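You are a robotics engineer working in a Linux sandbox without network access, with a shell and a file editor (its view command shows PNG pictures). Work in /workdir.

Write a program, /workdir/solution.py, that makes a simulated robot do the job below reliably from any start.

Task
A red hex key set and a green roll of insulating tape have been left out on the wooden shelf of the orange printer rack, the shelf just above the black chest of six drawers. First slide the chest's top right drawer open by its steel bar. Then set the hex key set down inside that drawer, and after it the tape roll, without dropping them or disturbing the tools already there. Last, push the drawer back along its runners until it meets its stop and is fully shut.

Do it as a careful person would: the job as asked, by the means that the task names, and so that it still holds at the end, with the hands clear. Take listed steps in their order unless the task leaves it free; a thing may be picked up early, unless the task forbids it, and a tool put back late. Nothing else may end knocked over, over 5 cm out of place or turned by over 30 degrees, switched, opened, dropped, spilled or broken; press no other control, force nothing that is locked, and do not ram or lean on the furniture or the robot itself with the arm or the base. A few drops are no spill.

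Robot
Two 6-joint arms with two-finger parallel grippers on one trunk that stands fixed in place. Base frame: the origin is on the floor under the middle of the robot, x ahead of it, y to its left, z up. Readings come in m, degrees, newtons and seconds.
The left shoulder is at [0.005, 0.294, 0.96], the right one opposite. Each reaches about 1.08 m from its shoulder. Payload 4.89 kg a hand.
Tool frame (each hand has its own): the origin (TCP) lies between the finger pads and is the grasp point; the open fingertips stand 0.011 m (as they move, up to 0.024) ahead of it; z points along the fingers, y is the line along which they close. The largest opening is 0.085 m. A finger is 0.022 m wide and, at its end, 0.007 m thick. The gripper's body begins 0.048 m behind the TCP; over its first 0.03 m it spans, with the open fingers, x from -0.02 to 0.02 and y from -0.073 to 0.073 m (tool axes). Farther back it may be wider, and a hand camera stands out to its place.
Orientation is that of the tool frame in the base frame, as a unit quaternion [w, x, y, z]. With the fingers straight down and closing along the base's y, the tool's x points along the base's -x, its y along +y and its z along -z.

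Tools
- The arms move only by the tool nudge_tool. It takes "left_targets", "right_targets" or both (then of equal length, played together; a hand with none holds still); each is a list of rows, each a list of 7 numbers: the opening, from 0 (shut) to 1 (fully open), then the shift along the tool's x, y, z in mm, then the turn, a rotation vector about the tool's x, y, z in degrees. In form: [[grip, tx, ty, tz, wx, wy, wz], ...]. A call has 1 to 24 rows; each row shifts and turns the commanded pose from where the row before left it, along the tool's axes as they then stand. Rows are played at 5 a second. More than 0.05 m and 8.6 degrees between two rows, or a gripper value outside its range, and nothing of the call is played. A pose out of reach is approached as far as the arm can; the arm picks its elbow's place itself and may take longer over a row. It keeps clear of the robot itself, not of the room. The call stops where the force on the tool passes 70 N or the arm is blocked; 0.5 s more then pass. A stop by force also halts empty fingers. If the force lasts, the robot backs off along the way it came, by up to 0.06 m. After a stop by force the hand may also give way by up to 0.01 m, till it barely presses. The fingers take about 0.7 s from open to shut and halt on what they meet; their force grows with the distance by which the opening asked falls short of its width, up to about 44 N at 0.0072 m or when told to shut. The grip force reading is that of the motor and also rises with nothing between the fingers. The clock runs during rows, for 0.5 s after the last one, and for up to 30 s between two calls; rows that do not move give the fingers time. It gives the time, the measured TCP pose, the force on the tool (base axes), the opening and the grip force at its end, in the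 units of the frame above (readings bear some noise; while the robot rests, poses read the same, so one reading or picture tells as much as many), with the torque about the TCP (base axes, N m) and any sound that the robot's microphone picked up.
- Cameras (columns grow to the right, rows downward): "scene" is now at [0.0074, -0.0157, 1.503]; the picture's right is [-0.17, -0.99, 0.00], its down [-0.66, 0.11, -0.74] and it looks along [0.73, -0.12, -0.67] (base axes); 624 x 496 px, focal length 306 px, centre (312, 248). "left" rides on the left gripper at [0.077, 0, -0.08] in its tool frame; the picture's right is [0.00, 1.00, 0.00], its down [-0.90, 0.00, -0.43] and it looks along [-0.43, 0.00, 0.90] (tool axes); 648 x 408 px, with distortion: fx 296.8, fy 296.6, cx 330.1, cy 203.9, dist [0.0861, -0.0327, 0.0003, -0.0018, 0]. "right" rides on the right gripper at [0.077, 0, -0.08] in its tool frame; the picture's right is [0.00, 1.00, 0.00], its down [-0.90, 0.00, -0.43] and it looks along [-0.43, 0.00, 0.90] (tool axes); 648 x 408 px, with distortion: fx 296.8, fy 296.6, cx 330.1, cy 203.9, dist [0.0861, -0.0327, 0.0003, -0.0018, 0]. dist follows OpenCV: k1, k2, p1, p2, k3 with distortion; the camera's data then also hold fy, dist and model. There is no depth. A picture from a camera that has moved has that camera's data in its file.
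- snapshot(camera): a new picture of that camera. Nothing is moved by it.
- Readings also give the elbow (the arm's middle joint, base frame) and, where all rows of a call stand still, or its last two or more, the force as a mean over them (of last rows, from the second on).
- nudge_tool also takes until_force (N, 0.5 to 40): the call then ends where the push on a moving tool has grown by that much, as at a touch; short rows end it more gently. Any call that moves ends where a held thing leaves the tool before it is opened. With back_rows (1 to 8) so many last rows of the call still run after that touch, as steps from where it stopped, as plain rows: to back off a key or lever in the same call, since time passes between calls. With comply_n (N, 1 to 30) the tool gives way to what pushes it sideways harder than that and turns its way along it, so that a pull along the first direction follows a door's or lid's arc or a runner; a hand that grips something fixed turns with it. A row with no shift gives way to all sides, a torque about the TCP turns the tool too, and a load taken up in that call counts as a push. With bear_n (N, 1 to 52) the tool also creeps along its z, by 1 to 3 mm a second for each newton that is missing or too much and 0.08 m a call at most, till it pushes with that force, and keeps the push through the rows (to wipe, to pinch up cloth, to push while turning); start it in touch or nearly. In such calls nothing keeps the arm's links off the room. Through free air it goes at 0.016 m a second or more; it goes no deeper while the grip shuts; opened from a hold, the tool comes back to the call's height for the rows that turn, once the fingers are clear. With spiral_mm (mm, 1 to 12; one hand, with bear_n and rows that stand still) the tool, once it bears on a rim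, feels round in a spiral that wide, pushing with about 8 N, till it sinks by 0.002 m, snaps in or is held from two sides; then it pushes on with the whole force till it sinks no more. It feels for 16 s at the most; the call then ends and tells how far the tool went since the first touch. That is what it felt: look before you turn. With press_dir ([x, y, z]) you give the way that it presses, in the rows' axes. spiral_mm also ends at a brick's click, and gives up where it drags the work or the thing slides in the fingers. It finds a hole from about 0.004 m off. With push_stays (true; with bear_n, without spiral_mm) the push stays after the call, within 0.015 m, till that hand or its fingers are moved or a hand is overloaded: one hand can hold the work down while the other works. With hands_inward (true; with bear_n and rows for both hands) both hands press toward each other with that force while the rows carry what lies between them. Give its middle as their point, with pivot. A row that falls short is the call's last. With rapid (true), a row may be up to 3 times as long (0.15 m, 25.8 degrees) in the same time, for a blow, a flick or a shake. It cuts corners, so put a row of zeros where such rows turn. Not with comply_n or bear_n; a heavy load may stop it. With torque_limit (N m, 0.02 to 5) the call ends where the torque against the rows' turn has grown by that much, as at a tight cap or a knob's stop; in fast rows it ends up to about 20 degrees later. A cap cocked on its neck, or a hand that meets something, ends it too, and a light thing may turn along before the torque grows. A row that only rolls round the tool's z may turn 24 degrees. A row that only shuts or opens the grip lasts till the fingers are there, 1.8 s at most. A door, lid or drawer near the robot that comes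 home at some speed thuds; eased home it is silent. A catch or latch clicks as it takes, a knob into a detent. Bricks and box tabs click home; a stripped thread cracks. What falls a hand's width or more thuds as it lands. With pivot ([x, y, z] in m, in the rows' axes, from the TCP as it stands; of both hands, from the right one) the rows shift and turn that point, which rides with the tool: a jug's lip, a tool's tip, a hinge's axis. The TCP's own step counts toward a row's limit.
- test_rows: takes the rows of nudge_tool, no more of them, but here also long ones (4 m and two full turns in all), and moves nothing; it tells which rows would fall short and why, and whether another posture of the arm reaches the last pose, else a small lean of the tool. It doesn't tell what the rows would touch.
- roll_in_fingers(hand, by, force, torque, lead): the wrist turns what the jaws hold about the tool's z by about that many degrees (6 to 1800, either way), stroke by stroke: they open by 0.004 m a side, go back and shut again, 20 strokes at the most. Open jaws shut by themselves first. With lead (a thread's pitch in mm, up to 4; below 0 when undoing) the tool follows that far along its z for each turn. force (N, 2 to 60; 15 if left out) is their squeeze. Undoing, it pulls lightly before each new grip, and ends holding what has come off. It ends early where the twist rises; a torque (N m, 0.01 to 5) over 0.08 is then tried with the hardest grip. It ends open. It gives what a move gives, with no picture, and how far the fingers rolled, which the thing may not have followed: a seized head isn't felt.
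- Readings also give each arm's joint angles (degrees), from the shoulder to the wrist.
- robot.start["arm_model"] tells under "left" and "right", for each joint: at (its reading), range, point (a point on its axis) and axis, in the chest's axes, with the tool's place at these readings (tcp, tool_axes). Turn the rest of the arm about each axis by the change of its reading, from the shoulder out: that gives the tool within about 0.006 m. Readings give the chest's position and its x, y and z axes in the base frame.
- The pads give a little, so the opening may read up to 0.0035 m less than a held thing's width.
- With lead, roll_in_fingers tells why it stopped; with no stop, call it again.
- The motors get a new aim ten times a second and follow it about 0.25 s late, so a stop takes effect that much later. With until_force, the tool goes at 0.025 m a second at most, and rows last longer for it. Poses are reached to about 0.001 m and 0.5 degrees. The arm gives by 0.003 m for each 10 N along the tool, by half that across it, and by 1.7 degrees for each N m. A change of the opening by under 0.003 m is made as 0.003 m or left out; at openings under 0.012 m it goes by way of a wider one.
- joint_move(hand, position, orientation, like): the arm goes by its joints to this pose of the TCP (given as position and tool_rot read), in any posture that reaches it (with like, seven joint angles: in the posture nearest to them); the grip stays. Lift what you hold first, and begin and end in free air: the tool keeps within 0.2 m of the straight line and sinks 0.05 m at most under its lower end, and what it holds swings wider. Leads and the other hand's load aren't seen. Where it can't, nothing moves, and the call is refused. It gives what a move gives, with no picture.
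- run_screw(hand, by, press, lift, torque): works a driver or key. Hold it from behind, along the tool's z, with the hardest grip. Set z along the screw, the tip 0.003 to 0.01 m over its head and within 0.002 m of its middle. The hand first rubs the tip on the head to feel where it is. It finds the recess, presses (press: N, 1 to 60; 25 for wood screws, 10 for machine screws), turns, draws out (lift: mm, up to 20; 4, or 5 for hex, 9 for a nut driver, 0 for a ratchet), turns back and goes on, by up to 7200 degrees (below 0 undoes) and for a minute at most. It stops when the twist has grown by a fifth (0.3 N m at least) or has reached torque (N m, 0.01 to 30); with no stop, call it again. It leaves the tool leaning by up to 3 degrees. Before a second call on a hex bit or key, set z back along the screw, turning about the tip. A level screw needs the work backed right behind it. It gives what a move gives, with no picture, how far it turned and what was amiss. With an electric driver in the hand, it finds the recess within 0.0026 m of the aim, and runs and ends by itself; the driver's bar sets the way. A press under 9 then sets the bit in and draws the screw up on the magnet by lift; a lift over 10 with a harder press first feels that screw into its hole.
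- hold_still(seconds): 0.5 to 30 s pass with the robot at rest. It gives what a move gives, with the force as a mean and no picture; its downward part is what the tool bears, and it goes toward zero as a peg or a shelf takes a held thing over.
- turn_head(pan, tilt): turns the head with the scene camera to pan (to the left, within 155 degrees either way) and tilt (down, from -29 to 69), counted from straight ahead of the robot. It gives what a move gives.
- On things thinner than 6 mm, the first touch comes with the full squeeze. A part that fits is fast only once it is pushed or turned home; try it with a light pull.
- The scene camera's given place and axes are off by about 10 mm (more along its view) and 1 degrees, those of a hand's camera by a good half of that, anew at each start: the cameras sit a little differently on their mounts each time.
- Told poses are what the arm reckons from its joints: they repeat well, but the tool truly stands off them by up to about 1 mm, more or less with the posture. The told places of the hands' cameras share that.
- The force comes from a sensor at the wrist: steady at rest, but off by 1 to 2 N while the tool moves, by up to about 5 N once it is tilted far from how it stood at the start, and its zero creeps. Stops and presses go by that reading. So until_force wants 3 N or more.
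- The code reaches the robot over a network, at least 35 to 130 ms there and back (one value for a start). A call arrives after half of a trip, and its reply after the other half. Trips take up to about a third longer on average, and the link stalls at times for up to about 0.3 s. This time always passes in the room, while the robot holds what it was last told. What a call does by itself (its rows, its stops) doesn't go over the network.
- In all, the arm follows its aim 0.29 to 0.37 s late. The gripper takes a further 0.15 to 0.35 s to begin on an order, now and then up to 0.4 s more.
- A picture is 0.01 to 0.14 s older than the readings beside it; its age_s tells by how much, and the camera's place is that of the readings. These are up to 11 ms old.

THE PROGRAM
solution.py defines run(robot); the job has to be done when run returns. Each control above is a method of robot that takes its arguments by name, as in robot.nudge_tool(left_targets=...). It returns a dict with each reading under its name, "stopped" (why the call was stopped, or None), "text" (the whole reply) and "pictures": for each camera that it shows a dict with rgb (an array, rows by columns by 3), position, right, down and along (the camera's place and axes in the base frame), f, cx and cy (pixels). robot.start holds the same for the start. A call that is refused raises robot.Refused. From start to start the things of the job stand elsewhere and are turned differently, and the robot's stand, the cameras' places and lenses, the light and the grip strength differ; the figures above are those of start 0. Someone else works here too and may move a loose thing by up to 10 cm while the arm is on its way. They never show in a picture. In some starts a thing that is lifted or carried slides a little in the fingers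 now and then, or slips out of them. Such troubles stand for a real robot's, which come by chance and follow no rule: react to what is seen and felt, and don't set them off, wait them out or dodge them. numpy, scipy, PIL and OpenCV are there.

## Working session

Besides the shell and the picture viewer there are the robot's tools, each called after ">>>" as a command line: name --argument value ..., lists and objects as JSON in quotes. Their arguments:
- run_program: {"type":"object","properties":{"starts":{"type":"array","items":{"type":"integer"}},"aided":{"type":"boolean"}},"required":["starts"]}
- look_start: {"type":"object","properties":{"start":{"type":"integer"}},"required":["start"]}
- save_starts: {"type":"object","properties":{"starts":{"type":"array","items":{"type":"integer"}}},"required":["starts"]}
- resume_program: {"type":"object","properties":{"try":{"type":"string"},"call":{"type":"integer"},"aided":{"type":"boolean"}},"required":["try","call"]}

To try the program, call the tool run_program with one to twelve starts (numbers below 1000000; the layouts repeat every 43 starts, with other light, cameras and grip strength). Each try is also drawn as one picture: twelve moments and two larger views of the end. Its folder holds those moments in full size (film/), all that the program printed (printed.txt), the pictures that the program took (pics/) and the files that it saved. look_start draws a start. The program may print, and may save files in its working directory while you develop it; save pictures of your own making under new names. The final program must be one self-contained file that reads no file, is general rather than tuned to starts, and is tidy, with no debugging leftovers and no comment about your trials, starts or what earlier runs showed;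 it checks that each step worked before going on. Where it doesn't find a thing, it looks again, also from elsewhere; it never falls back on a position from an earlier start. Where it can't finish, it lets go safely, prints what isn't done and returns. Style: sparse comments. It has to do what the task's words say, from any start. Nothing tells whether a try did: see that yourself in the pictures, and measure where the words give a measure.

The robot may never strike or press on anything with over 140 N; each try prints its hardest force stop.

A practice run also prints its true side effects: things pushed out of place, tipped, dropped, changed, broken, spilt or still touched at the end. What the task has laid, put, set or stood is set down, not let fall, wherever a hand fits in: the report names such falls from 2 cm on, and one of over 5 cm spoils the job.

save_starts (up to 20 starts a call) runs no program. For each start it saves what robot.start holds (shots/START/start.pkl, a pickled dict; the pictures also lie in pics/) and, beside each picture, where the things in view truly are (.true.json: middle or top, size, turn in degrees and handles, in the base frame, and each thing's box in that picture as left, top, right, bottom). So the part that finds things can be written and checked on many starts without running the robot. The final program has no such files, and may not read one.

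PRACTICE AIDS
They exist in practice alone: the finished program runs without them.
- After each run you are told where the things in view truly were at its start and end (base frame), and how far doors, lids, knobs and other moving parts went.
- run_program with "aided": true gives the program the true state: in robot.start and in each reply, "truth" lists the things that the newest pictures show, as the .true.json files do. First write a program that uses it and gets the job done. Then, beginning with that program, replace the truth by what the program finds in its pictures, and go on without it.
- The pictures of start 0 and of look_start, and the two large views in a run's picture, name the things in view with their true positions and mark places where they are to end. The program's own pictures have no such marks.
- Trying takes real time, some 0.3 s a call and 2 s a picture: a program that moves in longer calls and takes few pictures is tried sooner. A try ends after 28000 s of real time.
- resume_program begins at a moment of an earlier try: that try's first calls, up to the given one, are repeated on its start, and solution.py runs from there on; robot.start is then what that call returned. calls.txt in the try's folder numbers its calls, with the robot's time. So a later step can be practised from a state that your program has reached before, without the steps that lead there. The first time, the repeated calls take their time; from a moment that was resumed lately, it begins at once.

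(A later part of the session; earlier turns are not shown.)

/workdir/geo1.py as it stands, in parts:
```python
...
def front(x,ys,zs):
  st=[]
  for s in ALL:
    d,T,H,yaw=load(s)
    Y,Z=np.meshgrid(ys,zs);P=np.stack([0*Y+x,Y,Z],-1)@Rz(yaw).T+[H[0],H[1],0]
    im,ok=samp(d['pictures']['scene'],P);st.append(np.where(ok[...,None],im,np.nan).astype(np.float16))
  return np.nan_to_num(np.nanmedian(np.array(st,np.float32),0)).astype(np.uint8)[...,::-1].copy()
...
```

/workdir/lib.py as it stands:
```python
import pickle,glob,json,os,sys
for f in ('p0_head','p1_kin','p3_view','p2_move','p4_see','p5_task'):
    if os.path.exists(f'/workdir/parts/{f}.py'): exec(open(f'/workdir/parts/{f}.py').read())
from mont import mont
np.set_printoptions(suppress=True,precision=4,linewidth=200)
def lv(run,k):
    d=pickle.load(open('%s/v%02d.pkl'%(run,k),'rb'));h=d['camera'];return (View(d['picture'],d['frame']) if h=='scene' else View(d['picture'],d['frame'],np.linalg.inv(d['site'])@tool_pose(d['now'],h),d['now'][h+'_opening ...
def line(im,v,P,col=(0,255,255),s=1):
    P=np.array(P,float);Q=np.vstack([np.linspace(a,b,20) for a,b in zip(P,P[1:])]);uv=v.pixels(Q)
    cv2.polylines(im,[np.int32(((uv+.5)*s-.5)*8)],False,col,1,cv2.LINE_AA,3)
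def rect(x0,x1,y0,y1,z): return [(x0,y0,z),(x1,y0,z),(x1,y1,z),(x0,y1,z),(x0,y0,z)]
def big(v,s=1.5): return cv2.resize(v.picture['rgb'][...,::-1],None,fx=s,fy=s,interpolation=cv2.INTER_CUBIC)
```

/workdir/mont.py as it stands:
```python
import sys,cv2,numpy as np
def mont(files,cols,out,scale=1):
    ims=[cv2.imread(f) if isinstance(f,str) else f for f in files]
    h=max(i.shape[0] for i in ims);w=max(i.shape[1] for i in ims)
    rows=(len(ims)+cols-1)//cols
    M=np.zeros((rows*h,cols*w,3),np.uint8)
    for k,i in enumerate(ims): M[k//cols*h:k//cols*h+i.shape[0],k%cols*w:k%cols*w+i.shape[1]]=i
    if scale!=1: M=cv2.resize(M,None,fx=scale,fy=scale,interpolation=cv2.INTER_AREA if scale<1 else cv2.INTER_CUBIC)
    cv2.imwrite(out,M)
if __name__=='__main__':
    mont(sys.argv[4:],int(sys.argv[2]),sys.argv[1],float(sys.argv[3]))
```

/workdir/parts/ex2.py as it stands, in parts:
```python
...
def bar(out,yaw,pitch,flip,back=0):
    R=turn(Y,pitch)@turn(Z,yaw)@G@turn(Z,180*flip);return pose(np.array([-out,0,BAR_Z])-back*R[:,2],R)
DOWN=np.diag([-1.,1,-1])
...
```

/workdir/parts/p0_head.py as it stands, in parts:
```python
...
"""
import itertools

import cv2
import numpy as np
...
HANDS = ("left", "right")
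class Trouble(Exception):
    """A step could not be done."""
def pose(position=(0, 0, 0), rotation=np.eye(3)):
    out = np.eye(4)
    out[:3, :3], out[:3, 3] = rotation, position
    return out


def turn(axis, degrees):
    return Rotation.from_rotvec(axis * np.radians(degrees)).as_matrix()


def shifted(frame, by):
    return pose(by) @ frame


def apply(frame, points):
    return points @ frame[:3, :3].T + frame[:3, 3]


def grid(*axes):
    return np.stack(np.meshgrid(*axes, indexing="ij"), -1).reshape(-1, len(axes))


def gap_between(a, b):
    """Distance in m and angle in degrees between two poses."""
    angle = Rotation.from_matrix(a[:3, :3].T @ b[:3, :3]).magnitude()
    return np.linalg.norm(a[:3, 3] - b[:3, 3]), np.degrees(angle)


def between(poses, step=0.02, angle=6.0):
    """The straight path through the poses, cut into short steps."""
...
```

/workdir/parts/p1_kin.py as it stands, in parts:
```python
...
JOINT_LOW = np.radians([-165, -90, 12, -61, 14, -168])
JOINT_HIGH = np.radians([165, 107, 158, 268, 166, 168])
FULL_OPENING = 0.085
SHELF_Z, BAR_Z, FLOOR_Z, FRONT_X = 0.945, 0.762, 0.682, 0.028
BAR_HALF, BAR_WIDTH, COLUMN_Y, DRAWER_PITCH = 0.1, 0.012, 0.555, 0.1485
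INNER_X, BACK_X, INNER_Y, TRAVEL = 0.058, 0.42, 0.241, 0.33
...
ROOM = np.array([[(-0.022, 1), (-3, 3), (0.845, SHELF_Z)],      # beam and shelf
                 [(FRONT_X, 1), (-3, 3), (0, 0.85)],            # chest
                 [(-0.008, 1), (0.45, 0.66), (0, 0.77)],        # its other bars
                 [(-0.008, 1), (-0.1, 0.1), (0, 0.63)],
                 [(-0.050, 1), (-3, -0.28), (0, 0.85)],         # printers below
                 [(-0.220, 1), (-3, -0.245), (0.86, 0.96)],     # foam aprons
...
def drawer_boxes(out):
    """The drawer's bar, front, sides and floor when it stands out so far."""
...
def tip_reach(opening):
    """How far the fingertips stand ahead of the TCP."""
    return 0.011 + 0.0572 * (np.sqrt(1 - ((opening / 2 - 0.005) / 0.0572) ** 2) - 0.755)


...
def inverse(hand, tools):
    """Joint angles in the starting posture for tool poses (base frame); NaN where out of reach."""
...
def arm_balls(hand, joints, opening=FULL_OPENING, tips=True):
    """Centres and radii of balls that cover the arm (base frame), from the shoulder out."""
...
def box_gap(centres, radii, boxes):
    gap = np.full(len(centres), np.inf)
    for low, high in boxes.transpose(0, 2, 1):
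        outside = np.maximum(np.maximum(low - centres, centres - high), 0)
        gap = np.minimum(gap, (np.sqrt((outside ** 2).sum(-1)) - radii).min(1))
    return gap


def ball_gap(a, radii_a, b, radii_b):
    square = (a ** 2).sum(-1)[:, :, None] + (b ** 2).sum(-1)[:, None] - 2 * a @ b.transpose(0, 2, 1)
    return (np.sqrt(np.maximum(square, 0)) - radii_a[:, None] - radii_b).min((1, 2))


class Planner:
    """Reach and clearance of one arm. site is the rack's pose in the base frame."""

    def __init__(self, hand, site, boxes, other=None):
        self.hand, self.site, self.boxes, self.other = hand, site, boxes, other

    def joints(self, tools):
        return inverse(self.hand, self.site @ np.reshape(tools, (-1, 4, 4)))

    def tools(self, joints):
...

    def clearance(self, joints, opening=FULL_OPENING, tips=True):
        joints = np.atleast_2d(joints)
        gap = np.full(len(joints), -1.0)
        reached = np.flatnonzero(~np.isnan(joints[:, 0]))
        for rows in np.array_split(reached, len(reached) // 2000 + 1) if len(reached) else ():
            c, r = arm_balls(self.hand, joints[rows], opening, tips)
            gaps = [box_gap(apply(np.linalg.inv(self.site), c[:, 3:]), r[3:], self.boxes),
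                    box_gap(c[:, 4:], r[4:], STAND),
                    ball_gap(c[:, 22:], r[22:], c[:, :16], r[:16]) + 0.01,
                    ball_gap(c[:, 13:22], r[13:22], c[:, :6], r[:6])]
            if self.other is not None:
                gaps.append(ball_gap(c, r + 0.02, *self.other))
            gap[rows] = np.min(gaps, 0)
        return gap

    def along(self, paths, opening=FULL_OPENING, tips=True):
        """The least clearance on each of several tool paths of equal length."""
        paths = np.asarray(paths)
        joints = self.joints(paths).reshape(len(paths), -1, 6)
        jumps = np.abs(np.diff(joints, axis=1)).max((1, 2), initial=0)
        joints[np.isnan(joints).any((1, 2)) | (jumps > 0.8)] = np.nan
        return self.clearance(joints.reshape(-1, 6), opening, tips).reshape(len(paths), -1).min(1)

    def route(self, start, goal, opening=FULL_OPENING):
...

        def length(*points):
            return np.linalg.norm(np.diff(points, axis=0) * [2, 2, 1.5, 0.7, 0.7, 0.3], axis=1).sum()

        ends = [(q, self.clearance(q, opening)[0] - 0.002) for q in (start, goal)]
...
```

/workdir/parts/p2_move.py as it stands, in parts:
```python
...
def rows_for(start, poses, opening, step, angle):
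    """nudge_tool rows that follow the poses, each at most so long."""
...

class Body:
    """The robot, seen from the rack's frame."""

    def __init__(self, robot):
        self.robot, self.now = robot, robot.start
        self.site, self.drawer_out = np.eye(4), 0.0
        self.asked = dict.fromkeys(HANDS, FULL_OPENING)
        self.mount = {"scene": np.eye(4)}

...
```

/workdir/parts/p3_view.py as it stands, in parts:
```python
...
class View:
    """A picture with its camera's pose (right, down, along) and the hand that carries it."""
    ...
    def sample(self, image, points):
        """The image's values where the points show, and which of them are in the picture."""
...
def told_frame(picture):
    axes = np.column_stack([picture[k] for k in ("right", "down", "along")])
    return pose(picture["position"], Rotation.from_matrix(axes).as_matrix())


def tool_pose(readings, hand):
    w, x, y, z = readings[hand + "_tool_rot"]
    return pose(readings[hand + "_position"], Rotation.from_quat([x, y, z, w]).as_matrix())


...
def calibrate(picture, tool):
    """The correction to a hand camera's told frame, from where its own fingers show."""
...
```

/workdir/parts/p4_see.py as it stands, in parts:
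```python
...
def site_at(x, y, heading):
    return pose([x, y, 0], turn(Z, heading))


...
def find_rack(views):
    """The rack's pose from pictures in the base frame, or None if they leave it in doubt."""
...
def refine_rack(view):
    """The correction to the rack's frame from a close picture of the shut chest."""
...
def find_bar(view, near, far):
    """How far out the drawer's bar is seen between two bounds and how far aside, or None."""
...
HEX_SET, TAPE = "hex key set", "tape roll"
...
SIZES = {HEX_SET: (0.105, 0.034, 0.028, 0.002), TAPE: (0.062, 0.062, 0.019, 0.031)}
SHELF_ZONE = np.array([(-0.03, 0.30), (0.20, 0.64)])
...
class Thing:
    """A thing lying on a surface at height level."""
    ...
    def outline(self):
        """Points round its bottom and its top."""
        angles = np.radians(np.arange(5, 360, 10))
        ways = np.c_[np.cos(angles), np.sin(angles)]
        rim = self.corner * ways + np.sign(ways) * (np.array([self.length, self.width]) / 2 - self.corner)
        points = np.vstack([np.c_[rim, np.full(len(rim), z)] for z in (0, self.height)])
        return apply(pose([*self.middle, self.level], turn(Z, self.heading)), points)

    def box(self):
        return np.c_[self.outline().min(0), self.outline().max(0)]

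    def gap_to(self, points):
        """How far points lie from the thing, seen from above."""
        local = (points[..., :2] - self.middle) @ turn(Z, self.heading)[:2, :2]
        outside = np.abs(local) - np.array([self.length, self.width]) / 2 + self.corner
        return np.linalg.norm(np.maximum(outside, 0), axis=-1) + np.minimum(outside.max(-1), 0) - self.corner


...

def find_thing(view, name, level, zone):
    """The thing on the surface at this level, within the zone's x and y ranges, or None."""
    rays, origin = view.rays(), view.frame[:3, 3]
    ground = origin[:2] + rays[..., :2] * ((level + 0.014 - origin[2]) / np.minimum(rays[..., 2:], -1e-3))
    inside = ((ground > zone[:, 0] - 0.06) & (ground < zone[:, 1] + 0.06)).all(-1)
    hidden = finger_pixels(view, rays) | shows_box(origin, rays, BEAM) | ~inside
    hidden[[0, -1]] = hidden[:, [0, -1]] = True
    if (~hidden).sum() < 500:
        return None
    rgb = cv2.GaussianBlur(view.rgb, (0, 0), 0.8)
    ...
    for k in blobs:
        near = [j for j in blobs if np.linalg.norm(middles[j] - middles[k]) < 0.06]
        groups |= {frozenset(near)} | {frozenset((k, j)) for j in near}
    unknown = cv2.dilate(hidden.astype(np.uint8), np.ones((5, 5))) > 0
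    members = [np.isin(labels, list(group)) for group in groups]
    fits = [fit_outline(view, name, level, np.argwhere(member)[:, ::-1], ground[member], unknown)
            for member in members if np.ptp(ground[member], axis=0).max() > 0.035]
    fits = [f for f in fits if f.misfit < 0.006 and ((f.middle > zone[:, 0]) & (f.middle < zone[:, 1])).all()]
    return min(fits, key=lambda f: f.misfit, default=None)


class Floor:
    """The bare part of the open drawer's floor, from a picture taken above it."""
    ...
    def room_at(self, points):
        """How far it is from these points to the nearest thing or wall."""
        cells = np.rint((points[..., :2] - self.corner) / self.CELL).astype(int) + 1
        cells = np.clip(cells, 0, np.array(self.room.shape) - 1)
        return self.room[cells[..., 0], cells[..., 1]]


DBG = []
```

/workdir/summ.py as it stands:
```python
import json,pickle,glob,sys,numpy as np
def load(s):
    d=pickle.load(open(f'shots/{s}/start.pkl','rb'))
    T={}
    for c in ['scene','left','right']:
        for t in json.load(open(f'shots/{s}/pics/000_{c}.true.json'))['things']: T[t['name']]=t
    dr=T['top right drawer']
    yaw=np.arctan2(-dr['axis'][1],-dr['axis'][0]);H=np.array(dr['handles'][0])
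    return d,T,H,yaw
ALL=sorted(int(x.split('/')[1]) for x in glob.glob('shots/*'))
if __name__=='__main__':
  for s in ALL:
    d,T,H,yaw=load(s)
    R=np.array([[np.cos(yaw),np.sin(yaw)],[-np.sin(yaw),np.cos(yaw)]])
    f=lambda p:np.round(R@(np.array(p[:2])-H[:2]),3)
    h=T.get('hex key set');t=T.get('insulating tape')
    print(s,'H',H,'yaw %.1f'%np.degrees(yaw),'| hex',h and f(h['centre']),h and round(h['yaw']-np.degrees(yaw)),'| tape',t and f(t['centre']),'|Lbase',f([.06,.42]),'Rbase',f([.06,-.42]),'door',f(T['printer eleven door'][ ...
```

```bash
cd /workdir && python3 - <<'E'
s=open('parts/p1_kin.py').read()
s=s.replace('''                    ball_gap(c[:, 13:22], r[13:22], c[:, :6], r[:6])]
''','''                    ball_gap(c[:, 13:22], r[13:22], c[:, :6], r[:6]),
                    0.005 + 0.3 * np.minimum(joints[rows] - JOINT_LOW, JOINT_HIGH - joints[rows]).min(1)]
''')
s=s.replace('''    def clearance(self, joints, opening=FULL_OPENING, tips=True):
''','''    def clearance(self, joints, opening=FULL_OPENING, tips=True):
        """The room that the arm has at each row of joint angles; nearness to a joint's limit counts too."""
''')
s=s.replace('''        def length(*points):
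            return np.linalg.norm(np.diff(points, axis=0) * [2, 2, 1.5, 0.7, 0.7, 0.3], axis=1).sum()
''','''        def length(*points):
            return effort(points[:-1], points[1:]).sum()
''')
s=s.replace('''class Planner:
''','''def effort(a, b):
    """A measure of the arm's way between joint angles."""
    return np.nan_to_num(np.linalg.norm(np.subtract(a, b) * [2, 2, 1.5, 0.7, 0.7, 0.3], axis=-1))


class Planner:
''')
open('parts/p1_kin.py','w').write(s)

s=open('parts/p2_move.py').read()
a=s.index('class Body:')
s=s[:a]+'''DOWN = np.diag([-1.0, 1, -1])
CAMERA_AT, SIGHT = np.array([0.077, 0, -0.08]), 15
RESTS = np.radians([(q1, q2, q3, q2 + q3, 90, 0) for q1 in range(-135, 136, 15)
                    for q2, q3 in ((-40, 115), (-25, 110), (-10, 95))])


def other_hand(hand):
    return HANDS[hand == "left"]


def lookout_poses(middle, toward, spans):
    """Tool poses whose camera looks at middle from these distances, roughly along toward."""
    aim = Rotation.align_vectors([toward], [Z])[0].as_matrix()
    leans = [(0, 0)] + [(lean, way) for lean in (15, 30, 45) for way in range(0, 360, 45)]
    poses, slants = [], []
    for (lean, way), roll in itertools.product(leans, range(0, 360, 30)):
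        sight = aim @ turn(Z, way) @ turn(Y, lean) @ turn(Z, roll)
        axes = sight @ turn(Y, SIGHT)
        poses += [pose(middle - span * sight[:, 2] - axes @ CAMERA_AT, axes) for span in spans]
        slants += [lean] * len(spans)
    return np.array(poses), np.array(slants)


def share_in_sight(tools, points):
    """The share of the points that each pose's camera shows above the fingers."""
    local = (np.einsum("nji,nkj->nki", tools[:, :3, :3], points - tools[:, None, :3, 3]) - CAMERA_AT) @ turn(Y, -25.5)
    up, aside = local[..., 0] / local[..., 2], local[..., 1] / local[..., 2]
    return ((up < 0.62) & (up > -0.22) & (np.abs(aside) < 0.95)).mean(1)


class Body:
    """The robot, seen from the rack's frame."""

    def __init__(self, robot):
        self.robot, self.now = robot, robot.start
        self.site, self.drawer_out = np.eye(4), 0.0
        self.asked = dict.fromkeys(HANDS, FULL_OPENING)
        self.mount = {"scene": np.eye(4)}

    def tool(self, hand):
        return np.linalg.inv(self.site) @ tool_pose(self.now, hand)

    def joints(self, hand):
        return np.radians(np.delete(self.now[hand + "_joint angles"], 2))

    def force(self, hand):
        return self.now[hand + "_wrist_force"] @ self.site[:3, :3]

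    def width(self, hand):
        return self.now[hand + "_opening"]

    def planner(self, hand, *boxes):
        """A planner for working at the shelf and in the drawer."""
        return Planner(hand, self.site, np.array([*ROOM, *drawer_boxes(self.drawer_out), *boxes]))

    def traveller(self, hand):
        """A planner that also keeps off whatever lies on the shelf and in the drawer."""
        return self.planner(hand, [(-0.03, 1), (0.2, 0.7), (0.9, SHELF_Z + 0.035)],
                            [(FRONT_X - self.drawer_out, 1), (-0.25, 0.25), (0.66, 0.78)])

    def view(self, hand):
        """A new picture from a hand, in the rack's frame."""
        picture = self.robot.snapshot(camera=hand)["pictures"][hand]
        frame = np.linalg.inv(self.site) @ told_frame(picture) @ self.mount[hand]
        return View(picture, frame, self.tool(hand), self.width(hand))

    def nudge(self, hand, rows, **options):
        self.now = self.robot.nudge_tool(**{hand + "_targets": np.array(rows, float).tolist()}, **options)
        return self.now["stopped"]

    def follow(self, hand, poses, step=0.03, angle=6.0, **options):
        """Move the tool through the poses; gives the reason if it was stopped."""
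        while True:
            rows = rows_for(self.tool(hand), poses, self.asked[hand], step, angle)
            stopped = self.nudge(hand, [row for row, _ in rows[:24]], **options)
            if stopped or len(rows) <= 24:
                return stopped
            poses = [p for _, p in rows[24:]]

    def reach(self, hand, poses, step=0.03, angle=6.0):
        """Move through free air and check that the tool arrived."""
        stopped = self.follow(hand, poses, step, angle)
        for _ in range(2):
            miss, swing = gap_between(self.tool(hand), poses[-1])
            if stopped or miss > 0.04 or (miss < 0.002 and swing < 1):
                break
            stopped = self.follow(hand, poses[-1:], step, angle)
        miss, swing = gap_between(self.tool(hand), poses[-1])
        if stopped or miss > 0.008 or swing > 4:
            raise Trouble(f"the {hand} hand did not get where it was sent ({stopped or f'{miss:.3f} m short'})")

    def grip(self, hand, opening):
        self.asked[hand] = opening
        self.nudge(hand, [[min(opening / FULL_OPENING, 1.0)] + [0] * 6])
        return self.width(hand)

    def route(self, hand, goal, alone=False):
        planner = self.traveller(hand)
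        if not alone:
            planner.other = arm_balls(other_hand(hand), self.joints(other_hand(hand)))
        joints = planner.joints(goal)[0]
        path = None if np.isnan(joints[0]) else planner.route(self.joints(hand), joints, self.asked[hand])
        if path is None:
            raise Trouble(f"no free way for the {hand} hand")
        return planner.tools(path[1:])

    def make_way(self, hand, tools):
        """Move the other arm aside if it is near this one at any of the tool poses."""
        other = other_hand(hand)
        joints = self.planner(hand).joints(tools)
        centres, radii = arm_balls(hand, joints[~np.isnan(joints[:, 0])])
        rests = np.vstack([self.joints(other), RESTS])
        own = arm_balls(other, rests)
        gaps = np.min([ball_gap(*own, c[None], radii) for c in centres], 0)
        if gaps[0] > 0.07:
            return
        planner = self.traveller(other)
        scores = np.minimum(gaps / 2, 0.08) + np.minimum(planner.clearance(rests), 0.08) - 0.006 * effort(rests, rests[0])
        for best in [k for k in np.argsort(-scores) if gaps[k] > 0.04 and planner.clearance(rests[k]) > 0.02][:4]:
            try:
                way = self.route(other, planner.tools(rests[best]))
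            except Trouble:
                continue
            return self.reach(other, way, 0.04, 7.5)
        raise Trouble(f"no place to rest the {other} arm")

    def travel(self, hand, goal, work=()):
        """Take the hand to goal, with the other arm clear of its way and of the work that follows."""
        self.make_way(hand, np.array([*self.route(hand, goal, alone=True)[::3], goal, *work]))
        self.reach(hand, self.route(hand, goal), 0.04, 7.5)

    def looks(self, points, toward, spans, hands=HANDS, count=3):
        """Pictures of the points, each from another place."""
        tools, slants = lookout_poses(points.mean(0), toward, spans)
        worth = 0.15 * share_in_sight(tools, points) - 0.0006 * slants
        scores = []
        for hand in hands:
            planner = self.traveller(hand)
            joints = planner.joints(tools)
            room = planner.clearance(joints)
            scores.append(np.where(room > 0.02, worth + np.minimum(room, 0.05) - 0.012 * effort(joints, self.joints(hand)), -1))
        scores = np.array(scores)
        cameras = tools[:, :3, 3] + tools[:, :3, :3] @ CAMERA_AT
        for _ in range(count):
            side, best = np.unravel_index(scores.argmax(), scores.shape)
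            if scores[side, best] < -0.5:
                return
            scores[:, np.linalg.norm(cameras - cameras[best], axis=1) < 0.1] = -1
            try:
                self.travel(hands[side], tools[best])
            except Trouble as trouble:
                print(trouble)
                continue
            yield self.view(hands[side])


'''
open('parts/p2_move.py','w').write(s)
E
cat > parts/p5_plan.py <<'E'
# ---------------------------------------------------------------- planning the work

AMPLE = 0.04
BAR_OPENING, STAND_OFF = 0.028, 0.08
LEVEL_GRIP = np.array([[0.0, 0, 1], [1, 0, 0], [0, 1, 0]])
BAR_LIES = grid(np.arange(-45, 46, 15), [-8, 0, 5, 20, 35, 50, 62], [0, 180])
BAR_AXES = np.array([turn(Y, pitch) @ turn(Z, yaw) @ LEVEL_GRIP @ turn(Z, roll) for yaw, pitch, roll in BAR_LIES])


def backed(tool, by):
    return tool @ pose(-by * Z)


def finger_lead(axes):
    """How far the fingertips stand toward the rack from the TCP while they are round the bar."""
    return np.abs(axes[0]) @ [0.011, BAR_OPENING / 2 + 0.007, tip_reach(BAR_OPENING)]


def bar_grip(out, axes):
    """The tool round the bar, with its fingertips just short of the drawer's front."""
    return backed(pose([-out, 0, BAR_Z], axes), max(finger_lead(axes) + 0.002 - FRONT_X, 0) / axes[0, 2])


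def plan_slide(hand, site, start, end):
    """The worth and the stages (tool axes, where it ends) of a way to slide the drawer by its bar."""
    stations = np.linspace(start, end, 9)
    planners = [Planner(hand, site, np.vstack([ROOM, drawer_boxes(out)[1:]])) for out in stations]
    grips = np.array([bar_grip(0, axes) for axes in BAR_AXES])

    def room(k, back=0.0):
        tools = shifted(backed(grips, back), -stations[k] * X)
        return np.minimum(planners[k].along(tools[:, None], BAR_OPENING, tips=False), AMPLE)

    rooms = np.array([room(k) for k in range(len(stations))])
    first = np.minimum(np.minimum.accumulate(rooms), room(0, STAND_OFF))
    last = np.minimum(np.minimum.accumulate(rooms[::-1])[::-1], room(-1, STAND_OFF))
    # Square and low-pitched grips are best; the beam allows steep ones only once the drawer is partly out.
    awkward = 0.00008 * np.abs(BAR_LIES[:, 0]) + 0.00002 * np.abs(BAR_LIES[:, 1])
    change = np.abs(BAR_LIES[:, None] - BAR_LIES) @ [0.00004, 0.00001, 1] + 0.002 * (1 - np.eye(len(grips)))
    worth = (np.minimum(first[:, :, None], last[:, None]) + 0.2 * (first[:, :, None] + last[:, None])
             - awkward[:, None] - awkward - change)
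    for index in np.argsort(-worth, axis=None)[:20]:
        k, a, b = np.unravel_index(index, worth.shape)
        swing = between([bar_grip(stations[k], BAR_AXES[n]) for n in (a, b)])
        least = min(first[k, a], last[k, b])
        if least > 0.005 and planners[k].along([swing], BAR_OPENING, tips=False)[0] > 0.7 * least:
            stages = [(BAR_AXES[a], stations[k])] if a != b else []
            return worth[k, a, b], stages + [(BAR_AXES[b], end)]
    return -1, None


TILTS = (0, -12, 12, -24, 24, -36, 36)
HOVER, LIFT, RELEASE = 0.1, 0.045, 0.016


def thing_grips(thing, middles, spins, tilt):
    """Tool poses round the thing at these places; the fingers close across spin and lean along it."""
    lean = np.radians(tilt)
    height = 0.003 + tip_reach(thing.width) * np.cos(lean) + 0.011 * abs(np.sin(lean))
    local = pose([np.tan(lean) * (height - thing.height / 2), 0, height], turn(Y, tilt) @ DOWN)
    frames = np.tile(np.eye(4), (len(spins), 1, 1))
    frames[:, :3, :3] = Rotation.from_rotvec(np.outer(spins, Z), degrees=True).as_matrix()
    frames[:, :2, 3], frames[:, 2, 3] = middles, thing.level
    return frames @ local


def finger_marks(opening):
    """Points round the ground that the fingers cover, about the middle of what they grip."""
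    return grid([-0.02, 0, 0.02], np.outer([1, -1], [opening / 2, opening / 2 + 0.01]).ravel(), [0])


def spun(points, middles, spins):
    turns = Rotation.from_rotvec(np.outer(spins, Z), degrees=True).as_matrix()
    return np.einsum("nij,kj->nki", turns, points) + np.pad(np.atleast_2d(middles), ((0, 0), (0, 1)))[:, None]


def pick_choices(planner, thing, neighbour, tilt):
    """Ways (worth, spin, opening) to take the thing off the shelf."""
    spins = np.arange(0, 360, 15) if thing.round else thing.heading + np.array([0, 180])
    grips = thing_grips(thing, thing.middle, spins, tilt)
    paths = np.stack([backed(grips, HOVER), backed(grips, HOVER / 2), grips, shifted(grips, LIFT * Z)], 1)
    choices = []
    for opening in np.unique(np.minimum(thing.width + np.array([0.012, 0.02, 0.032]), FULL_OPENING)):
        marks = spun(finger_marks(opening), thing.middle, spins) + (thing.level + 0.016) * Z
        spare = np.minimum(box_gap(marks, 0, planner.boxes), (opening - thing.width) / 2)
        if neighbour:
            spare = np.minimum(spare, neighbour.gap_to(marks).min(1) + 0.002)
        room = planner.along(paths, opening, tips=False)
        choices += [(min(a, AMPLE) + b, spin, opening) for a, b, spin in zip(room, spare, spins) if a > 0.006 and b > 0.002]
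    best = {spin: (worth, spin, opening) for worth, spin, opening in sorted(choices)}
    return sorted(best.values(), reverse=True)


def free_spots(floor, name):
    """Places (x, y, spin) where the thing and the opened fingers fit on bare floor, and the room round them."""
    thing = Thing(name, 0)
    marks = np.vstack([thing.outline()[:36:3], finger_marks(thing.width + RELEASE),
                       grid(np.linspace(-0.35, 0.35, 7) * thing.length, np.linspace(-0.35, 0.35, 3) * thing.width, [0])])
    spots = grid(np.arange(floor.corner[0] + 0.04, -0.06, 0.015), np.arange(-0.2, 0.21, 0.015), np.arange(0, 360, 30))
    room = floor.room_at(spun(marks, spots[:, :2], spots[:, 2])).min(1)
    return spots[room > 0.005], room[room > 0.005]


def place_choices(planner, name, spots, room, tilt):
    """The worth of setting the thing down at each spot, and the joint angles there."""
    thing = Thing(name, FLOOR_Z)
    grips = thing_grips(thing, spots[:, :2], spots[:, 2], tilt)
    paths = np.stack([shifted(grips, up * Z) for up in (0, 0.1, 0.2)], 1)
    gap = planner.along(paths, thing.width + RELEASE, tips=False)
    return np.where(gap > 0.008, np.minimum(gap, AMPLE) + np.minimum(room, 0.025), -1), planner.joints(grips)


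def plan_carry(planner, thing, spin, tilt, spot):
    """The clearance and the poses of a low way from the lifted thing to just over its spot in the drawer."""
    start = np.array([*thing.middle, thing.level + LIFT, spin])
    short = (spot[2] - spin + 180) % 360 - 180
    ways = []
    for swing, out, part, over in itertools.product((short, short - 360 * np.sign(short)), (-0.09, -0.15, -0.22),
                                                    (0.2, 0, 0.5), (0.88, start[2])):
        corners = [start, (out, max(start[1] + 0.4 * out, 0.3), start[2], spin + part * swing),
                   (*spot[:2], over, spin + swing), (*spot[:2], FLOOR_Z + 0.04, spin + swing)]
        ways.append(np.vstack([np.linspace(a, b, 10)[1:] for a, b in zip(corners, corners[1:])]))
    steps = np.concatenate(ways)
    tools = thing_grips(Thing(thing.name, 0), steps[:, :2], steps[:, 3], tilt)
    tools[:, 2, 3] += steps[:, 2]
    load = spun(Thing(thing.name, 0).outline()[:36:3], steps[:, :2], steps[:, 3]) + steps[:, None, 2:3] * Z
    paths = tools.reshape(len(ways), -1, 4, 4)
    gaps = np.minimum(planner.along(paths, thing.width), box_gap(load, 0, planner.boxes).reshape(len(ways), -1).min(1))
    lengths = np.abs(np.diff(ways, axis=1)).sum(1) @ [0.01, 0.01, 0, 0.00002]
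    best = np.argmax(np.minimum(gaps, 0.03) - lengths)
    return gaps[best], paths[best]


class Transfer(NamedTuple):
    hand: str
    spin: float
    tilt: float
    opening: float
    spot: np.ndarray
    carry: np.ndarray


def plan_transfer(body, thing, neighbour, floor):
    """How to take the thing from the shelf to a bare spot in the drawer."""
    spots, room = free_spots(floor, thing.name)
    if thing.name == HEX_SET:
        room = room - crowding(floor, spots)
    if not len(spots):
        raise Trouble(f"no bare spot in the drawer for the {thing.name}")
    pairs = []
    for hand in HANDS:
        planner = body.planner(hand, *([neighbour.box()] if neighbour else []))
        for tilt in TILTS:
            picks = pick_choices(planner, thing, neighbour, tilt)
            if not picks:
                continue
            worths, joints = place_choices(planner, thing.name, spots, room, tilt)
            for worth, spin, opening in picks[:12]:
                there = planner.joints(thing_grips(thing, thing.middle, [spin], tilt))[0]
                totals = (worth + worths - 0.0003 * abs(tilt) - 0.003 * effort(joints, there)
                          - 0.002 * effort(there, body.joints(hand)))
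                pairs += [(totals[k], planner, spin, tilt, opening, spots[k])
                          for k in np.argsort(-totals)[:3] if worths[k] > -0.5]
    plans = []
    for total, planner, spin, tilt, opening, spot in sorted(pairs, key=lambda p: -p[0])[:60]:
        if plans and total < max(p[0] for p in plans):
            break
        gap, carry = plan_carry(planner, thing, spin, tilt, spot)
        if gap > 0.006:
            plans.append((total + min(gap - 0.02, 0), Transfer(planner.hand, spin, tilt, opening, spot, carry)))
    if not plans:
        raise Trouble(f"neither arm can take the {thing.name} to the drawer")
    DBG.append(max(p[0] for p in plans))
    return max(plans, key=lambda p: p[0])[1]


def crowding(floor, spots):
    """How much room the tape roll would lose with the hex key set at each spot."""
    others, room = free_spots(floor, TAPE)
    others, room = others[others[:, 0] < -0.11], np.minimum(room[others[:, 0] < -0.11], 0.02)
    left = [np.minimum(room, Thing(HEX_SET, FLOOR_Z, *spot).gap_to(others) - 0.04).max(initial=0) for spot in spots]
    return room.max(initial=0) - np.array(left)


E
cat > parts/p6_task.py <<'E'
# ---------------------------------------------------------------- the job

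WIDE_OPEN = 0.31
ATTEMPTS = 5


class Job(Body):
    def __init__(self, robot):
        super().__init__(robot)
        self.floor = None
        self.shut_x = FRONT_X

    def find_chest(self):
        pictures = self.robot.start["pictures"]
        for hand in HANDS:
            correction, score = calibrate(pictures[hand], tool_pose(self.robot.start, hand))
            self.mount[hand] = correction if score > 0.25 else np.eye(4)
        views = [View(p, told_frame(p) @ self.mount[name]) for name, p in pictures.items()]
        site = find_rack(views)
        for pan, tilt in ((0, 35), (45, 40), (-40, 40), (90, 40), (-90, 40)):
            if site is not None:
                break
            self.now = self.robot.turn_head(pan=pan, tilt=tilt)
            picture = self.robot.snapshot(camera="scene")["pictures"]["scene"]
            views.append(View(picture, told_frame(picture)))
            site = find_rack(views)
        if site is None:
            raise Trouble("the chest was not found")
        self.site = site
        for view in self.bar_looks([self.plan_slide(WIDE_OPEN)[0]]):
            correction = refine_rack(view)
            view.frame = np.linalg.inv(correction) @ view.frame
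            if find_bar(view, -0.01, 0.01) is not None:
                self.site = self.site @ correction
                return
        raise Trouble("the drawer's bar was not found")

    # -- the drawer

    def bar_looks(self, hands=HANDS):
        points = grid([-self.drawer_out], np.linspace(-0.16, 0.16, 9), BAR_Z + np.array([-0.08, 0, 0.08]))
        return self.looks(points, turn(Y, 35) @ X, (0.28, 0.33, 0.38), hands)

    def locate_bar(self, span):
        """See how far the drawer stands out."""
        for view in self.bar_looks():
            place = find_bar(view, max(self.drawer_out - span, -0.01), min(self.drawer_out + span, TRAVEL + 0.01))
            if place is not None:
                self.drawer_out = max(place[0], 0)
                return
        raise Trouble("the drawer's bar was not found")

    def plan_slide(self, end):
        plans = []
        for out in end - np.array([0, 0.02, 0.04] if end else [0]):
            for hand in HANDS:
                worth, stages = plan_slide(hand, self.site, self.drawer_out, out)
                if stages:
                    plans.append((worth - 0.3 * (end - out), hand, stages))
        if not plans:
            raise Trouble("neither arm can move the drawer")
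        DBG.append(max(p[0] for p in plans))
        return max(plans, key=lambda p: p[0])[1:]

    def touch_front(self, hand, axes, force):
        """Press the fingertips on the drawer's front; gives its x and whether it resisted."""
        goal = self.tool(hand)
        goal[0, 3] = FRONT_X - finger_lead(axes) + 0.006 + 0.0004 * force
        stopped = self.follow(hand, [goal], 0.004, until_force=force)
        return self.tool(hand)[0, 3] + finger_lead(axes), bool(stopped)

    def slide(self, hand, end):
        """Grip the bar, move the drawer along its runners and let go; gives the force that it took."""
        idle = self.force(hand)
        if abs(self.grip(hand, 0) - BAR_WIDTH) > 0.005:
            raise Trouble("the fingers missed the bar")
        origin = self.tool(hand)[0, 3] + self.drawer_out
        load = np.zeros(3)
        for _ in range(3):
            if abs(self.drawer_out - end) < 0.005:
                break
            stopped = self.follow(hand, [shifted(self.tool(hand), (self.drawer_out - end) * X)], 0.012, comply_n=6)
            self.drawer_out = origin - self.tool(hand)[0, 3]
            load = self.force(hand) - idle
            if stopped or abs(self.width(hand) - BAR_WIDTH) > 0.005:
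                raise Trouble(f"the drawer did not follow the hand ({stopped or 'the bar slipped out'})")
        self.follow(hand, [shifted(self.tool(hand), 0.00018 * load)])
        self.grip(hand, BAR_OPENING)
        return abs(load[0])

    def move_drawer(self, end):
        hand, stages = self.plan_slide(end)
        grips = [bar_grip(out, axes) for axes, out in [(stages[0][0], self.drawer_out), *stages]]
        self.grip(hand, BAR_OPENING)
        self.travel(hand, backed(grips[0], STAND_OFF), between(grips, 0.05, 20))
        try:
            if self.drawer_out == 0:
                self.reach(hand, [backed(grips[0], 0.02)], 0.02)
                x, touched = self.touch_front(hand, stages[0][0], 4)
                if touched:
                    self.site = self.site @ pose((x - FRONT_X) * X)
            drag = 0
            for axes, out in stages:
                if self.follow(hand, [bar_grip(self.drawer_out, axes)], 0.012, 5):
                    raise Trouble("the hand was stopped at the bar")
                drag = max(drag, self.slide(hand, max(out, 0.006)))
            if end == 0:
                self.press_shut(hand, stages[-1][0], drag)
        finally:
            if self.asked[hand] != BAR_OPENING:
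                self.grip(hand, BAR_OPENING)
            self.follow(hand, [backed(self.tool(hand), STAND_OFF)], 0.02)

    def press_shut(self, hand, axes, drag):
        for extra in (6, 12, 20):
            x, resisted = self.touch_front(hand, axes, min(drag + extra, 40))
            self.drawer_out = max(FRONT_X - x, 0)
            if resisted and self.drawer_out < 0.0025:
                return
        raise Trouble(f"the drawer sticks {self.drawer_out:.3f} m short of shut")

    def open_drawer(self):
        for _ in range(3):
            try:
                self.move_drawer(WIDE_OPEN)
            except Trouble as trouble:
                print(trouble)
            self.locate_bar(TRAVEL)
            if self.drawer_out > WIDE_OPEN - 0.05:
                return
        raise Trouble("the drawer did not come open")

    def shut_drawer(self):
        for _ in range(3):
            try:
                self.locate_bar(0.05)
                return self.move_drawer(0)
            except Trouble as trouble:
                print(trouble)
        raise Trouble("the drawer could not be pushed to its stop")

    # -- the things

    def drawer_looks(self, hands=HANDS):
        points = grid(np.linspace(INNER_X + 0.03 - self.drawer_out, -0.06, 5), np.linspace(-0.2, 0.22, 9), [FLOOR_Z])
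        return self.looks(points, -Z, (0.32, 0.37, 0.42), hands)

    def survey_drawer(self):
        for view in self.drawer_looks():
            self.floor = Floor(view, self.drawer_out)
            if len(free_spots(self.floor, HEX_SET)[0]) > 30:
                return
        if self.floor is None:
            raise Trouble("the inside of the drawer could not be seen")

    def in_drawer(self, name, hand):
        """Whether the thing now lies where the drawer's floor was bare."""
        zone = np.array([(INNER_X - self.drawer_out, 0), (-INNER_Y, INNER_Y)])
        for view in self.drawer_looks([hand]):
            if find_thing(view, name, FLOOR_Z, zone, self.floor):
                self.floor = Floor(view, self.drawer_out)
                return True
        return False

    def on_shelf(self, name):
        """The thing and its neighbour as they lie on the shelf, or None for what is not seen."""
        points = grid(np.linspace(-0.01, 0.19, 5), np.linspace(0.25, 0.56, 7), [SHELF_Z])
        for view in self.looks(points, -Z, (0.28, 0.33, 0.38)):
            thing, neighbour = self.see_both(view, name)
            if thing:
                return thing, neighbour
        return None, None

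    def see_both(self, view, name):
        return [find_thing(view, n, SHELF_Z, SHELF_ZONE) for n in sorted(SIZES, key=lambda n: n != name)]

    def close_in(self, thing, neighbour):
        """Bring the open fingers to just over the thing, looking on the way; gives the thing and the plan."""
        for _ in range(4):
            plan = plan_transfer(self, thing, neighbour, self.floor)
            hand, planned, spin = plan.hand, thing, plan.spin
            grip = thing_grips(thing, thing.middle, [spin], plan.tilt)[0]
            self.grip(hand, plan.opening)
            self.travel(hand, backed(grip, HOVER), [grip, *plan.carry[::2]])
            for back in (HOVER / 2, None):
                thing, beside = self.see_both(self.view(hand), planned.name)
                if thing is None:
                    self.follow(hand, [backed(grip, HOVER)])
                    raise Trouble(f"the {planned.name} is no longer where it was seen")
                swing = (thing.heading - planned.heading + 90) % 180 - 90
                moved = np.linalg.norm(thing.middle - planned.middle) > 0.012 or abs(swing) > 10
                if beside and beside.sure:
                    moved |= neighbour is None or np.linalg.norm(beside.middle - neighbour.middle) > 0.015
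                    neighbour = beside
                if moved:
                    self.reach(hand, [backed(grip, HOVER)])
                    break
                grip = thing_grips(thing, thing.middle, [spin + swing], plan.tilt)[0]
                if back is None:
                    return plan, grip
                self.reach(hand, [backed(grip, back)], 0.02)
        raise Trouble(f"the {thing.name} does not stay in its place")

    def holds(self, hand, thing):
        return abs(self.width(hand) - thing.width) < 0.009

    def set_down(self, hand, thing, lowest):
        """Lower the thing till it is borne, open the fingers and lift them clear."""
        goal = self.tool(hand)
        goal[2, 3] = lowest - 0.012
        touched = self.follow(hand, [goal], 0.004, until_force=4)
        self.grip(hand, min(thing.width + RELEASE, FULL_OPENING))
        return touched

    def transfer(self, thing, neighbour):
        plan, grip = self.close_in(thing, neighbour)
        hand = plan.hand
        try:
            self.follow(hand, [backed(grip, HOVER / 2 - 0.01), grip], 0.006, until_force=5)
            if gap_between(self.tool(hand), grip)[0] > 0.006:
                raise Trouble(f"the fingers met something beside the {thing.name}")
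            self.grip(hand, 0)
            if not self.holds(hand, thing):
                raise Trouble(f"the fingers missed the {thing.name}")
            self.reach(hand, [shifted(grip, LIFT * Z), *plan.carry], 0.025, 6)
            if not self.holds(hand, thing):
                raise Trouble(f"the {thing.name} slipped out of the fingers")
            self.set_down(hand, thing, plan.carry[-1][2, 3] - 0.04)
        finally:
            self.let_go(hand, thing, plan)
        return hand

    def let_go(self, hand, thing, plan):
        """Leave the hand empty and above what lies on the shelf or in the drawer."""
        if self.asked[hand] == 0:
            self.grip(hand, min(thing.width + RELEASE, FULL_OPENING))
        tool = self.tool(hand)
        clear = SHELF_Z + 0.11 if tool[2, 3] > SHELF_Z else 0.87
        self.follow(hand, [shifted(tool, max(clear - tool[2, 3], 0) * Z)], 0.025)
        self.grip(hand, FULL_OPENING)

    def stow(self, name):
        hand = None
        for _ in range(ATTEMPTS):
            thing, neighbour = self.on_shelf(name)
            if thing is None:
                break
            try:
                hand = self.transfer(thing, neighbour)
                if self.in_drawer(name, hand):
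                    return
            except Trouble as trouble:
                print(trouble)
        raise Trouble(f"the {name} was not put in the drawer")


def run(robot):
    job = Job(robot)
    try:
        job.find_chest()
        job.open_drawer()
        job.survey_drawer()
        for name in (HEX_SET, TAPE):
            job.stow(name)
        job.shut_drawer()
    except Trouble as trouble:
        print("Not done:", trouble)
E
python3 - <<'E'
s=open('/workdir/parts/p0_head.py').read()
s=s.replace("import itertools\n","import itertools\nfrom typing import NamedTuple\n");open('/workdir/parts/p0_head.py','w').write(s)
s=open('/workdir/parts/p4_see.py').read()
s=s.replace('''def find_thing(view, name, level, zone):
    """The thing on the surface at this level, within the zone's x and y ranges, or None."""''','''def find_thing(view, name, level, zone, floor=None):
    """The thing on the surface at this level, within the zone's x and y ranges, or None.

    With an earlier map of the floor, it is only looked for where that was bare.
    """''')
s=s.replace('''    return min(fits, key=lambda f: f.misfit, default=None)''','''    fits = [f for f in fits if floor is None or (floor.room_at(f.outline()) > 0).mean() > 0.7]
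    return min(fits, key=lambda f: f.misfit, default=None)''')
s=s.replace("\n\nDBG = []\n","\n\nDBG = []\n\n\n")
open('/workdir/parts/p4_see.py','w').write(s)
s=open('/workdir/lib.py').read().replace("'p5_task'","'p5_plan','p6_task'");open('/workdir/lib.py','w').write(s)
E
cat > fake.py <<'E'
# kinematic stand-in to test the planning on all layouts
from lib import *
import lib,time,traceback
from summ import load,ALL
FV,_=lv('runs/007_start0',6)
class Fake:
    Refused=RuntimeError
    def __init__(s,n,move=None):
        d,T,H,yaw=load(n);s.site=site_at(H[0],H[1],np.degrees(yaw));I=s.I=np.linalg.inv(s.site)
        s.T={h:tool_pose(d,h) for h in HANDS};s.w=dict.fromkeys(HANDS,.085);s.t=0;s.out=0;s.held=None;s.rows=0;s.min=1;s.minlog=None
        s.things={}
        for nm,k in ((HEX_SET,'hex key set'),(TAPE,'insulating tape')):
            c=apply(I,np.array(T[k]['centre']));s.things[nm]=Thing(nm,SHELF_Z,c[0],c[1],T[k]['yaw']-np.degrees(yaw))
        if move is not None:
            rng=np.random.default_rng(move)
            for nm in s.things:
                t=s.things[nm];o=[x for k,x in s.things.items() if k!=nm][0]
                for _ in range(100):
                    a=rng.uniform(0,6.28);c=t.middle+rng.uniform(.04,.1)*np.array([np.cos(a),np.sin(a)]);u=Thing(nm,SHELF_Z,*c,t.heading+rng.uniform(-30,30))
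                    if c[0]>.015 and o.gap_to(u.outline()).min()>.012 and box_gap(u.outline()[None,36:],0,ROOM)[0]>.012: s.things[nm]=u;break
        s.start=s.read(None);s.start['pictures']=d['pictures']
    def read(s,stop):
        r={'stopped':stop,'time_s':s.t,'text':''}
        for h in HANDS:
            T=s.T[h];q=Rotation.from_matrix(T[:3,:3]).as_quat();j=inverse(h,T[None])[0]
            r.update({h+'_position':T[:3,3],h+'_tool_rot':q[[3,0,1,2]],h+'_opening':s.w[h],h+'_wrist_force':np.zeros(3),h+'_joint angles':np.insert(np.degrees(j),2,0)})
        return r
    def nudge_tool(s,left_targets=None,right_targets=None,until_force=None,**o):
        h='left' if left_targets else 'right';stop=None
        for g,*r in left_targets or right_targets:
            r=np.array(r);assert np.linalg.norm(r[:3])<=50 and np.linalg.norm(r[3:])<=8.6,r
            old=s.I@s.T[h];N=s.T[h]@pose(r[:3]/1000,Rotation.from_rotvec(r[3:],degrees=True).as_matrix());s.t+=.2;L=s.I@N
            q=inverse(h,N[None])
            if np.isnan(q[0,0]): print('  unreachable',h,L[:3,3]);break
            if until_force and abs(L[2,3]-BAR_Z)<.02 and L[2,2]>-.92 and L[0,3]>-.05 and not s.held:
                if L[0,3]+finger_lead(L[:3,:3])>FRONT_X: L[0,3]=FRONT_X-finger_lead(L[:3,:3]);s.T[h]=s.site@L;s.out=0;stop='touch';break
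            s.T[h]=N
            if g==0 and s.held is None:
                if abs(L[2,3]-BAR_Z)<.02 and abs(L[0,3]+s.out)<.02: s.held='bar';s.w[h]=.012
                else:
                    for nm,t in s.things.items():
                        if t.gap_to(L[:3,3])<0 and abs(L[2,3]-t.level-.02)<.02: s.held=nm;s.w[h]=t.width;s.rel=np.linalg.inv(L)@pose([*t.middle,t.level],turn(Z,t.heading))
                s.hh=h
            elif g>0:
                s.w[h]=g*.085
                if s.held and s.hh==h: s.held=None
            if s.held=='bar': s.out-=L[0,3]-old[0,3]
            elif s.held:
                F=L@s.rel;s.things[s.held]=Thing(s.held,F[2,3],*F[:2,3],np.degrees(np.arctan2(F[1,0],F[0,0])))
                if F[2,3]<FLOOR_Z and until_force: stop='touch';break
            o2=other_hand(h);P=Planner(h,s.site,np.vstack([ROOM,drawer_boxes(s.out)[1:]]),arm_balls(o2,inverse(o2,s.T[o2][None])))
            c=P.clearance(q,s.w[h],False)[0]
            if c<s.min: s.min=c;s.minlog=(h,L[:3,3].round(2),np.degrees(q[0]).round())
        s.t+=.6;return s.read(stop)
def test(n,move=None):
    F=Fake(n,move);g=lib.__dict__;log=[]
    g['calibrate']=lambda *a:(np.eye(4),1);g['find_rack']=lambda v:F.site;g['refine_rack']=lambda v:np.eye(4)
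    g['find_bar']=lambda v,a,b:np.array([F.out,0])
    def ft(v,name,level,zone,floor=None):
        t=F.things[name];t.sure=True
        return t if abs(t.level-level)<.02 else None
    g['find_thing']=ft
    if 'Floor0' not in g: g['Floor0']=g['Floor'];g['pt0']=g['plan_transfer'];g['ps0']=Job.plan_slide;g['FL']=g['Floor'](FV,.3096)
    def fl(v,out):
        import copy
        f=copy.copy(g['FL']);f.corner=f.corner+[.3096-out,0];t=F.things[HEX_SET]
        if t.level<.8:
            P=(grid(np.arange(f.room.shape[0]),np.arange(f.room.shape[1]))-1)*f.CELL+f.corner
            f.room=np.minimum(f.room,np.maximum(t.gap_to(P)-.006,0).reshape(f.room.shape))
        return f
    g['Floor']=fl
    def pt(*a):
        p=g['pt0'](*a);log.append('%s t%d o%d %s w%.0f'%(p.hand[0],p.tilt,p.opening*1000,p.spot.round(2),DBG[-1]*1000));return p
    g['plan_transfer']=pt
    def ps(self,end):
        h,st=g['ps0'](self,end);log.append('%s %s w%.0f'%(h[0],[(*BAR_LIES[np.abs(BAR_AXES-a).sum((1,2)).argmin()].tolist(),round(float(o),2)) for a,o in st],DBG[-1]*1000));return h,st
    Job.plan_slide=ps
    Body.view=lambda self,h:View({'rgb':np.zeros((2,2,3))},np.eye(4))
    t=time.time();run(F)
    print(n,'cpu %.0f t %.0f min %.0f'%(time.time()-t,F.t,F.min*1000),*log[1:-1],sep=' | ',flush=True)
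    if F.min<.01: print('    ',F.minlog)
if __name__=='__main__':
    mv=int(os.environ['MOVE']) if 'MOVE' in os.environ else None
    for n in [int(a) for a in sys.argv[1:]] or range(43): test(n,None if mv is None else mv*100+n)
E
python3 fake.py 0 3 10 32
```

```text
  unreachable right [-0.5037 -0.0677  1.39  ]
  unreachable right [-0.5052 -0.065   1.3697]
the right hand did not get where it was sent (0.562 m short)
0 | cpu 12 t 144 min 21 | l [(0, 5, 180, 0.15), (0, 50, 180, 0.31)] w32 | l t0 o66 [ -0.14   0.09 300.  ] w115 | l t-24 o85 [ -0.11  -0.14 300.  ] w95
3 | cpu 4 t 129 min 29 | r [(0, 0, 0, 0.08), (0, 35, 0, 0.31)] w45 | r t0 o66 [ -0.14   0.09 300.  ] w112 | r t-24 o85 [ -0.11  -0.14 300.  ] w92
10 | cpu 5 t 144 min 29 | r [(0, -8, 0, 0.12), (0, 20, 0, 0.31)] w53 | r t-24 o46 [-0.14  0.07 90.  ] w95 | r t-24 o85 [ -0.11  -0.17 300.  ] w86
32 | cpu 5 t 132 min 22 | l [(-30, 0, 0, 0.15), (0, 35, 0, 0.31)] w35 | l t-12 o66 [ -0.14   0.09 300.  ] w92 | l t24 o85 [ -0.11  -0.14 150.  ] w92
```

```bash
cd /workdir && cat > t_floor.py <<'E'
from lib import *
ims=[]
for k in (6,7):
    v,d=lv('runs/007_start0',k);f=Floor(v,.3096)
    xs,ys=np.arange(-.27,0.02,.001),np.arange(-.26,.26,.001);P=grid(xs,ys,[FLOOR_Z]).reshape(len(xs),len(ys),3)
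    im=v.sample(v.rgb,P)[0][...,::-1].copy()
    r=f.room_at(P);im[r==0]=im[r==0]*.6+np.array([0,0,100])
    for n,c in ((HEX_SET,(255,0,0)),(TAPE,(0,255,0))):
        sp,room=free_spots(f,n);print(n,len(sp),room.max())
        for s,q in zip(sp,room): cv2.circle(im,(int((s[1]+.26)*1000)+(3 if n==TAPE else 0),int((s[0]+.27)*1000)),int(q*150),c,1)
    ims.append(cv2.resize(np.uint8(im)[::-1,::-1],None,fx=2,fy=2))
mont(ims,1,'v/a.png')
E
python3 t_floor.py
```

```text
hex key set 750 0.039961245
tape roll 848 0.0425
hex key set 408 0.03549225
tape roll 498 0.040453494
```

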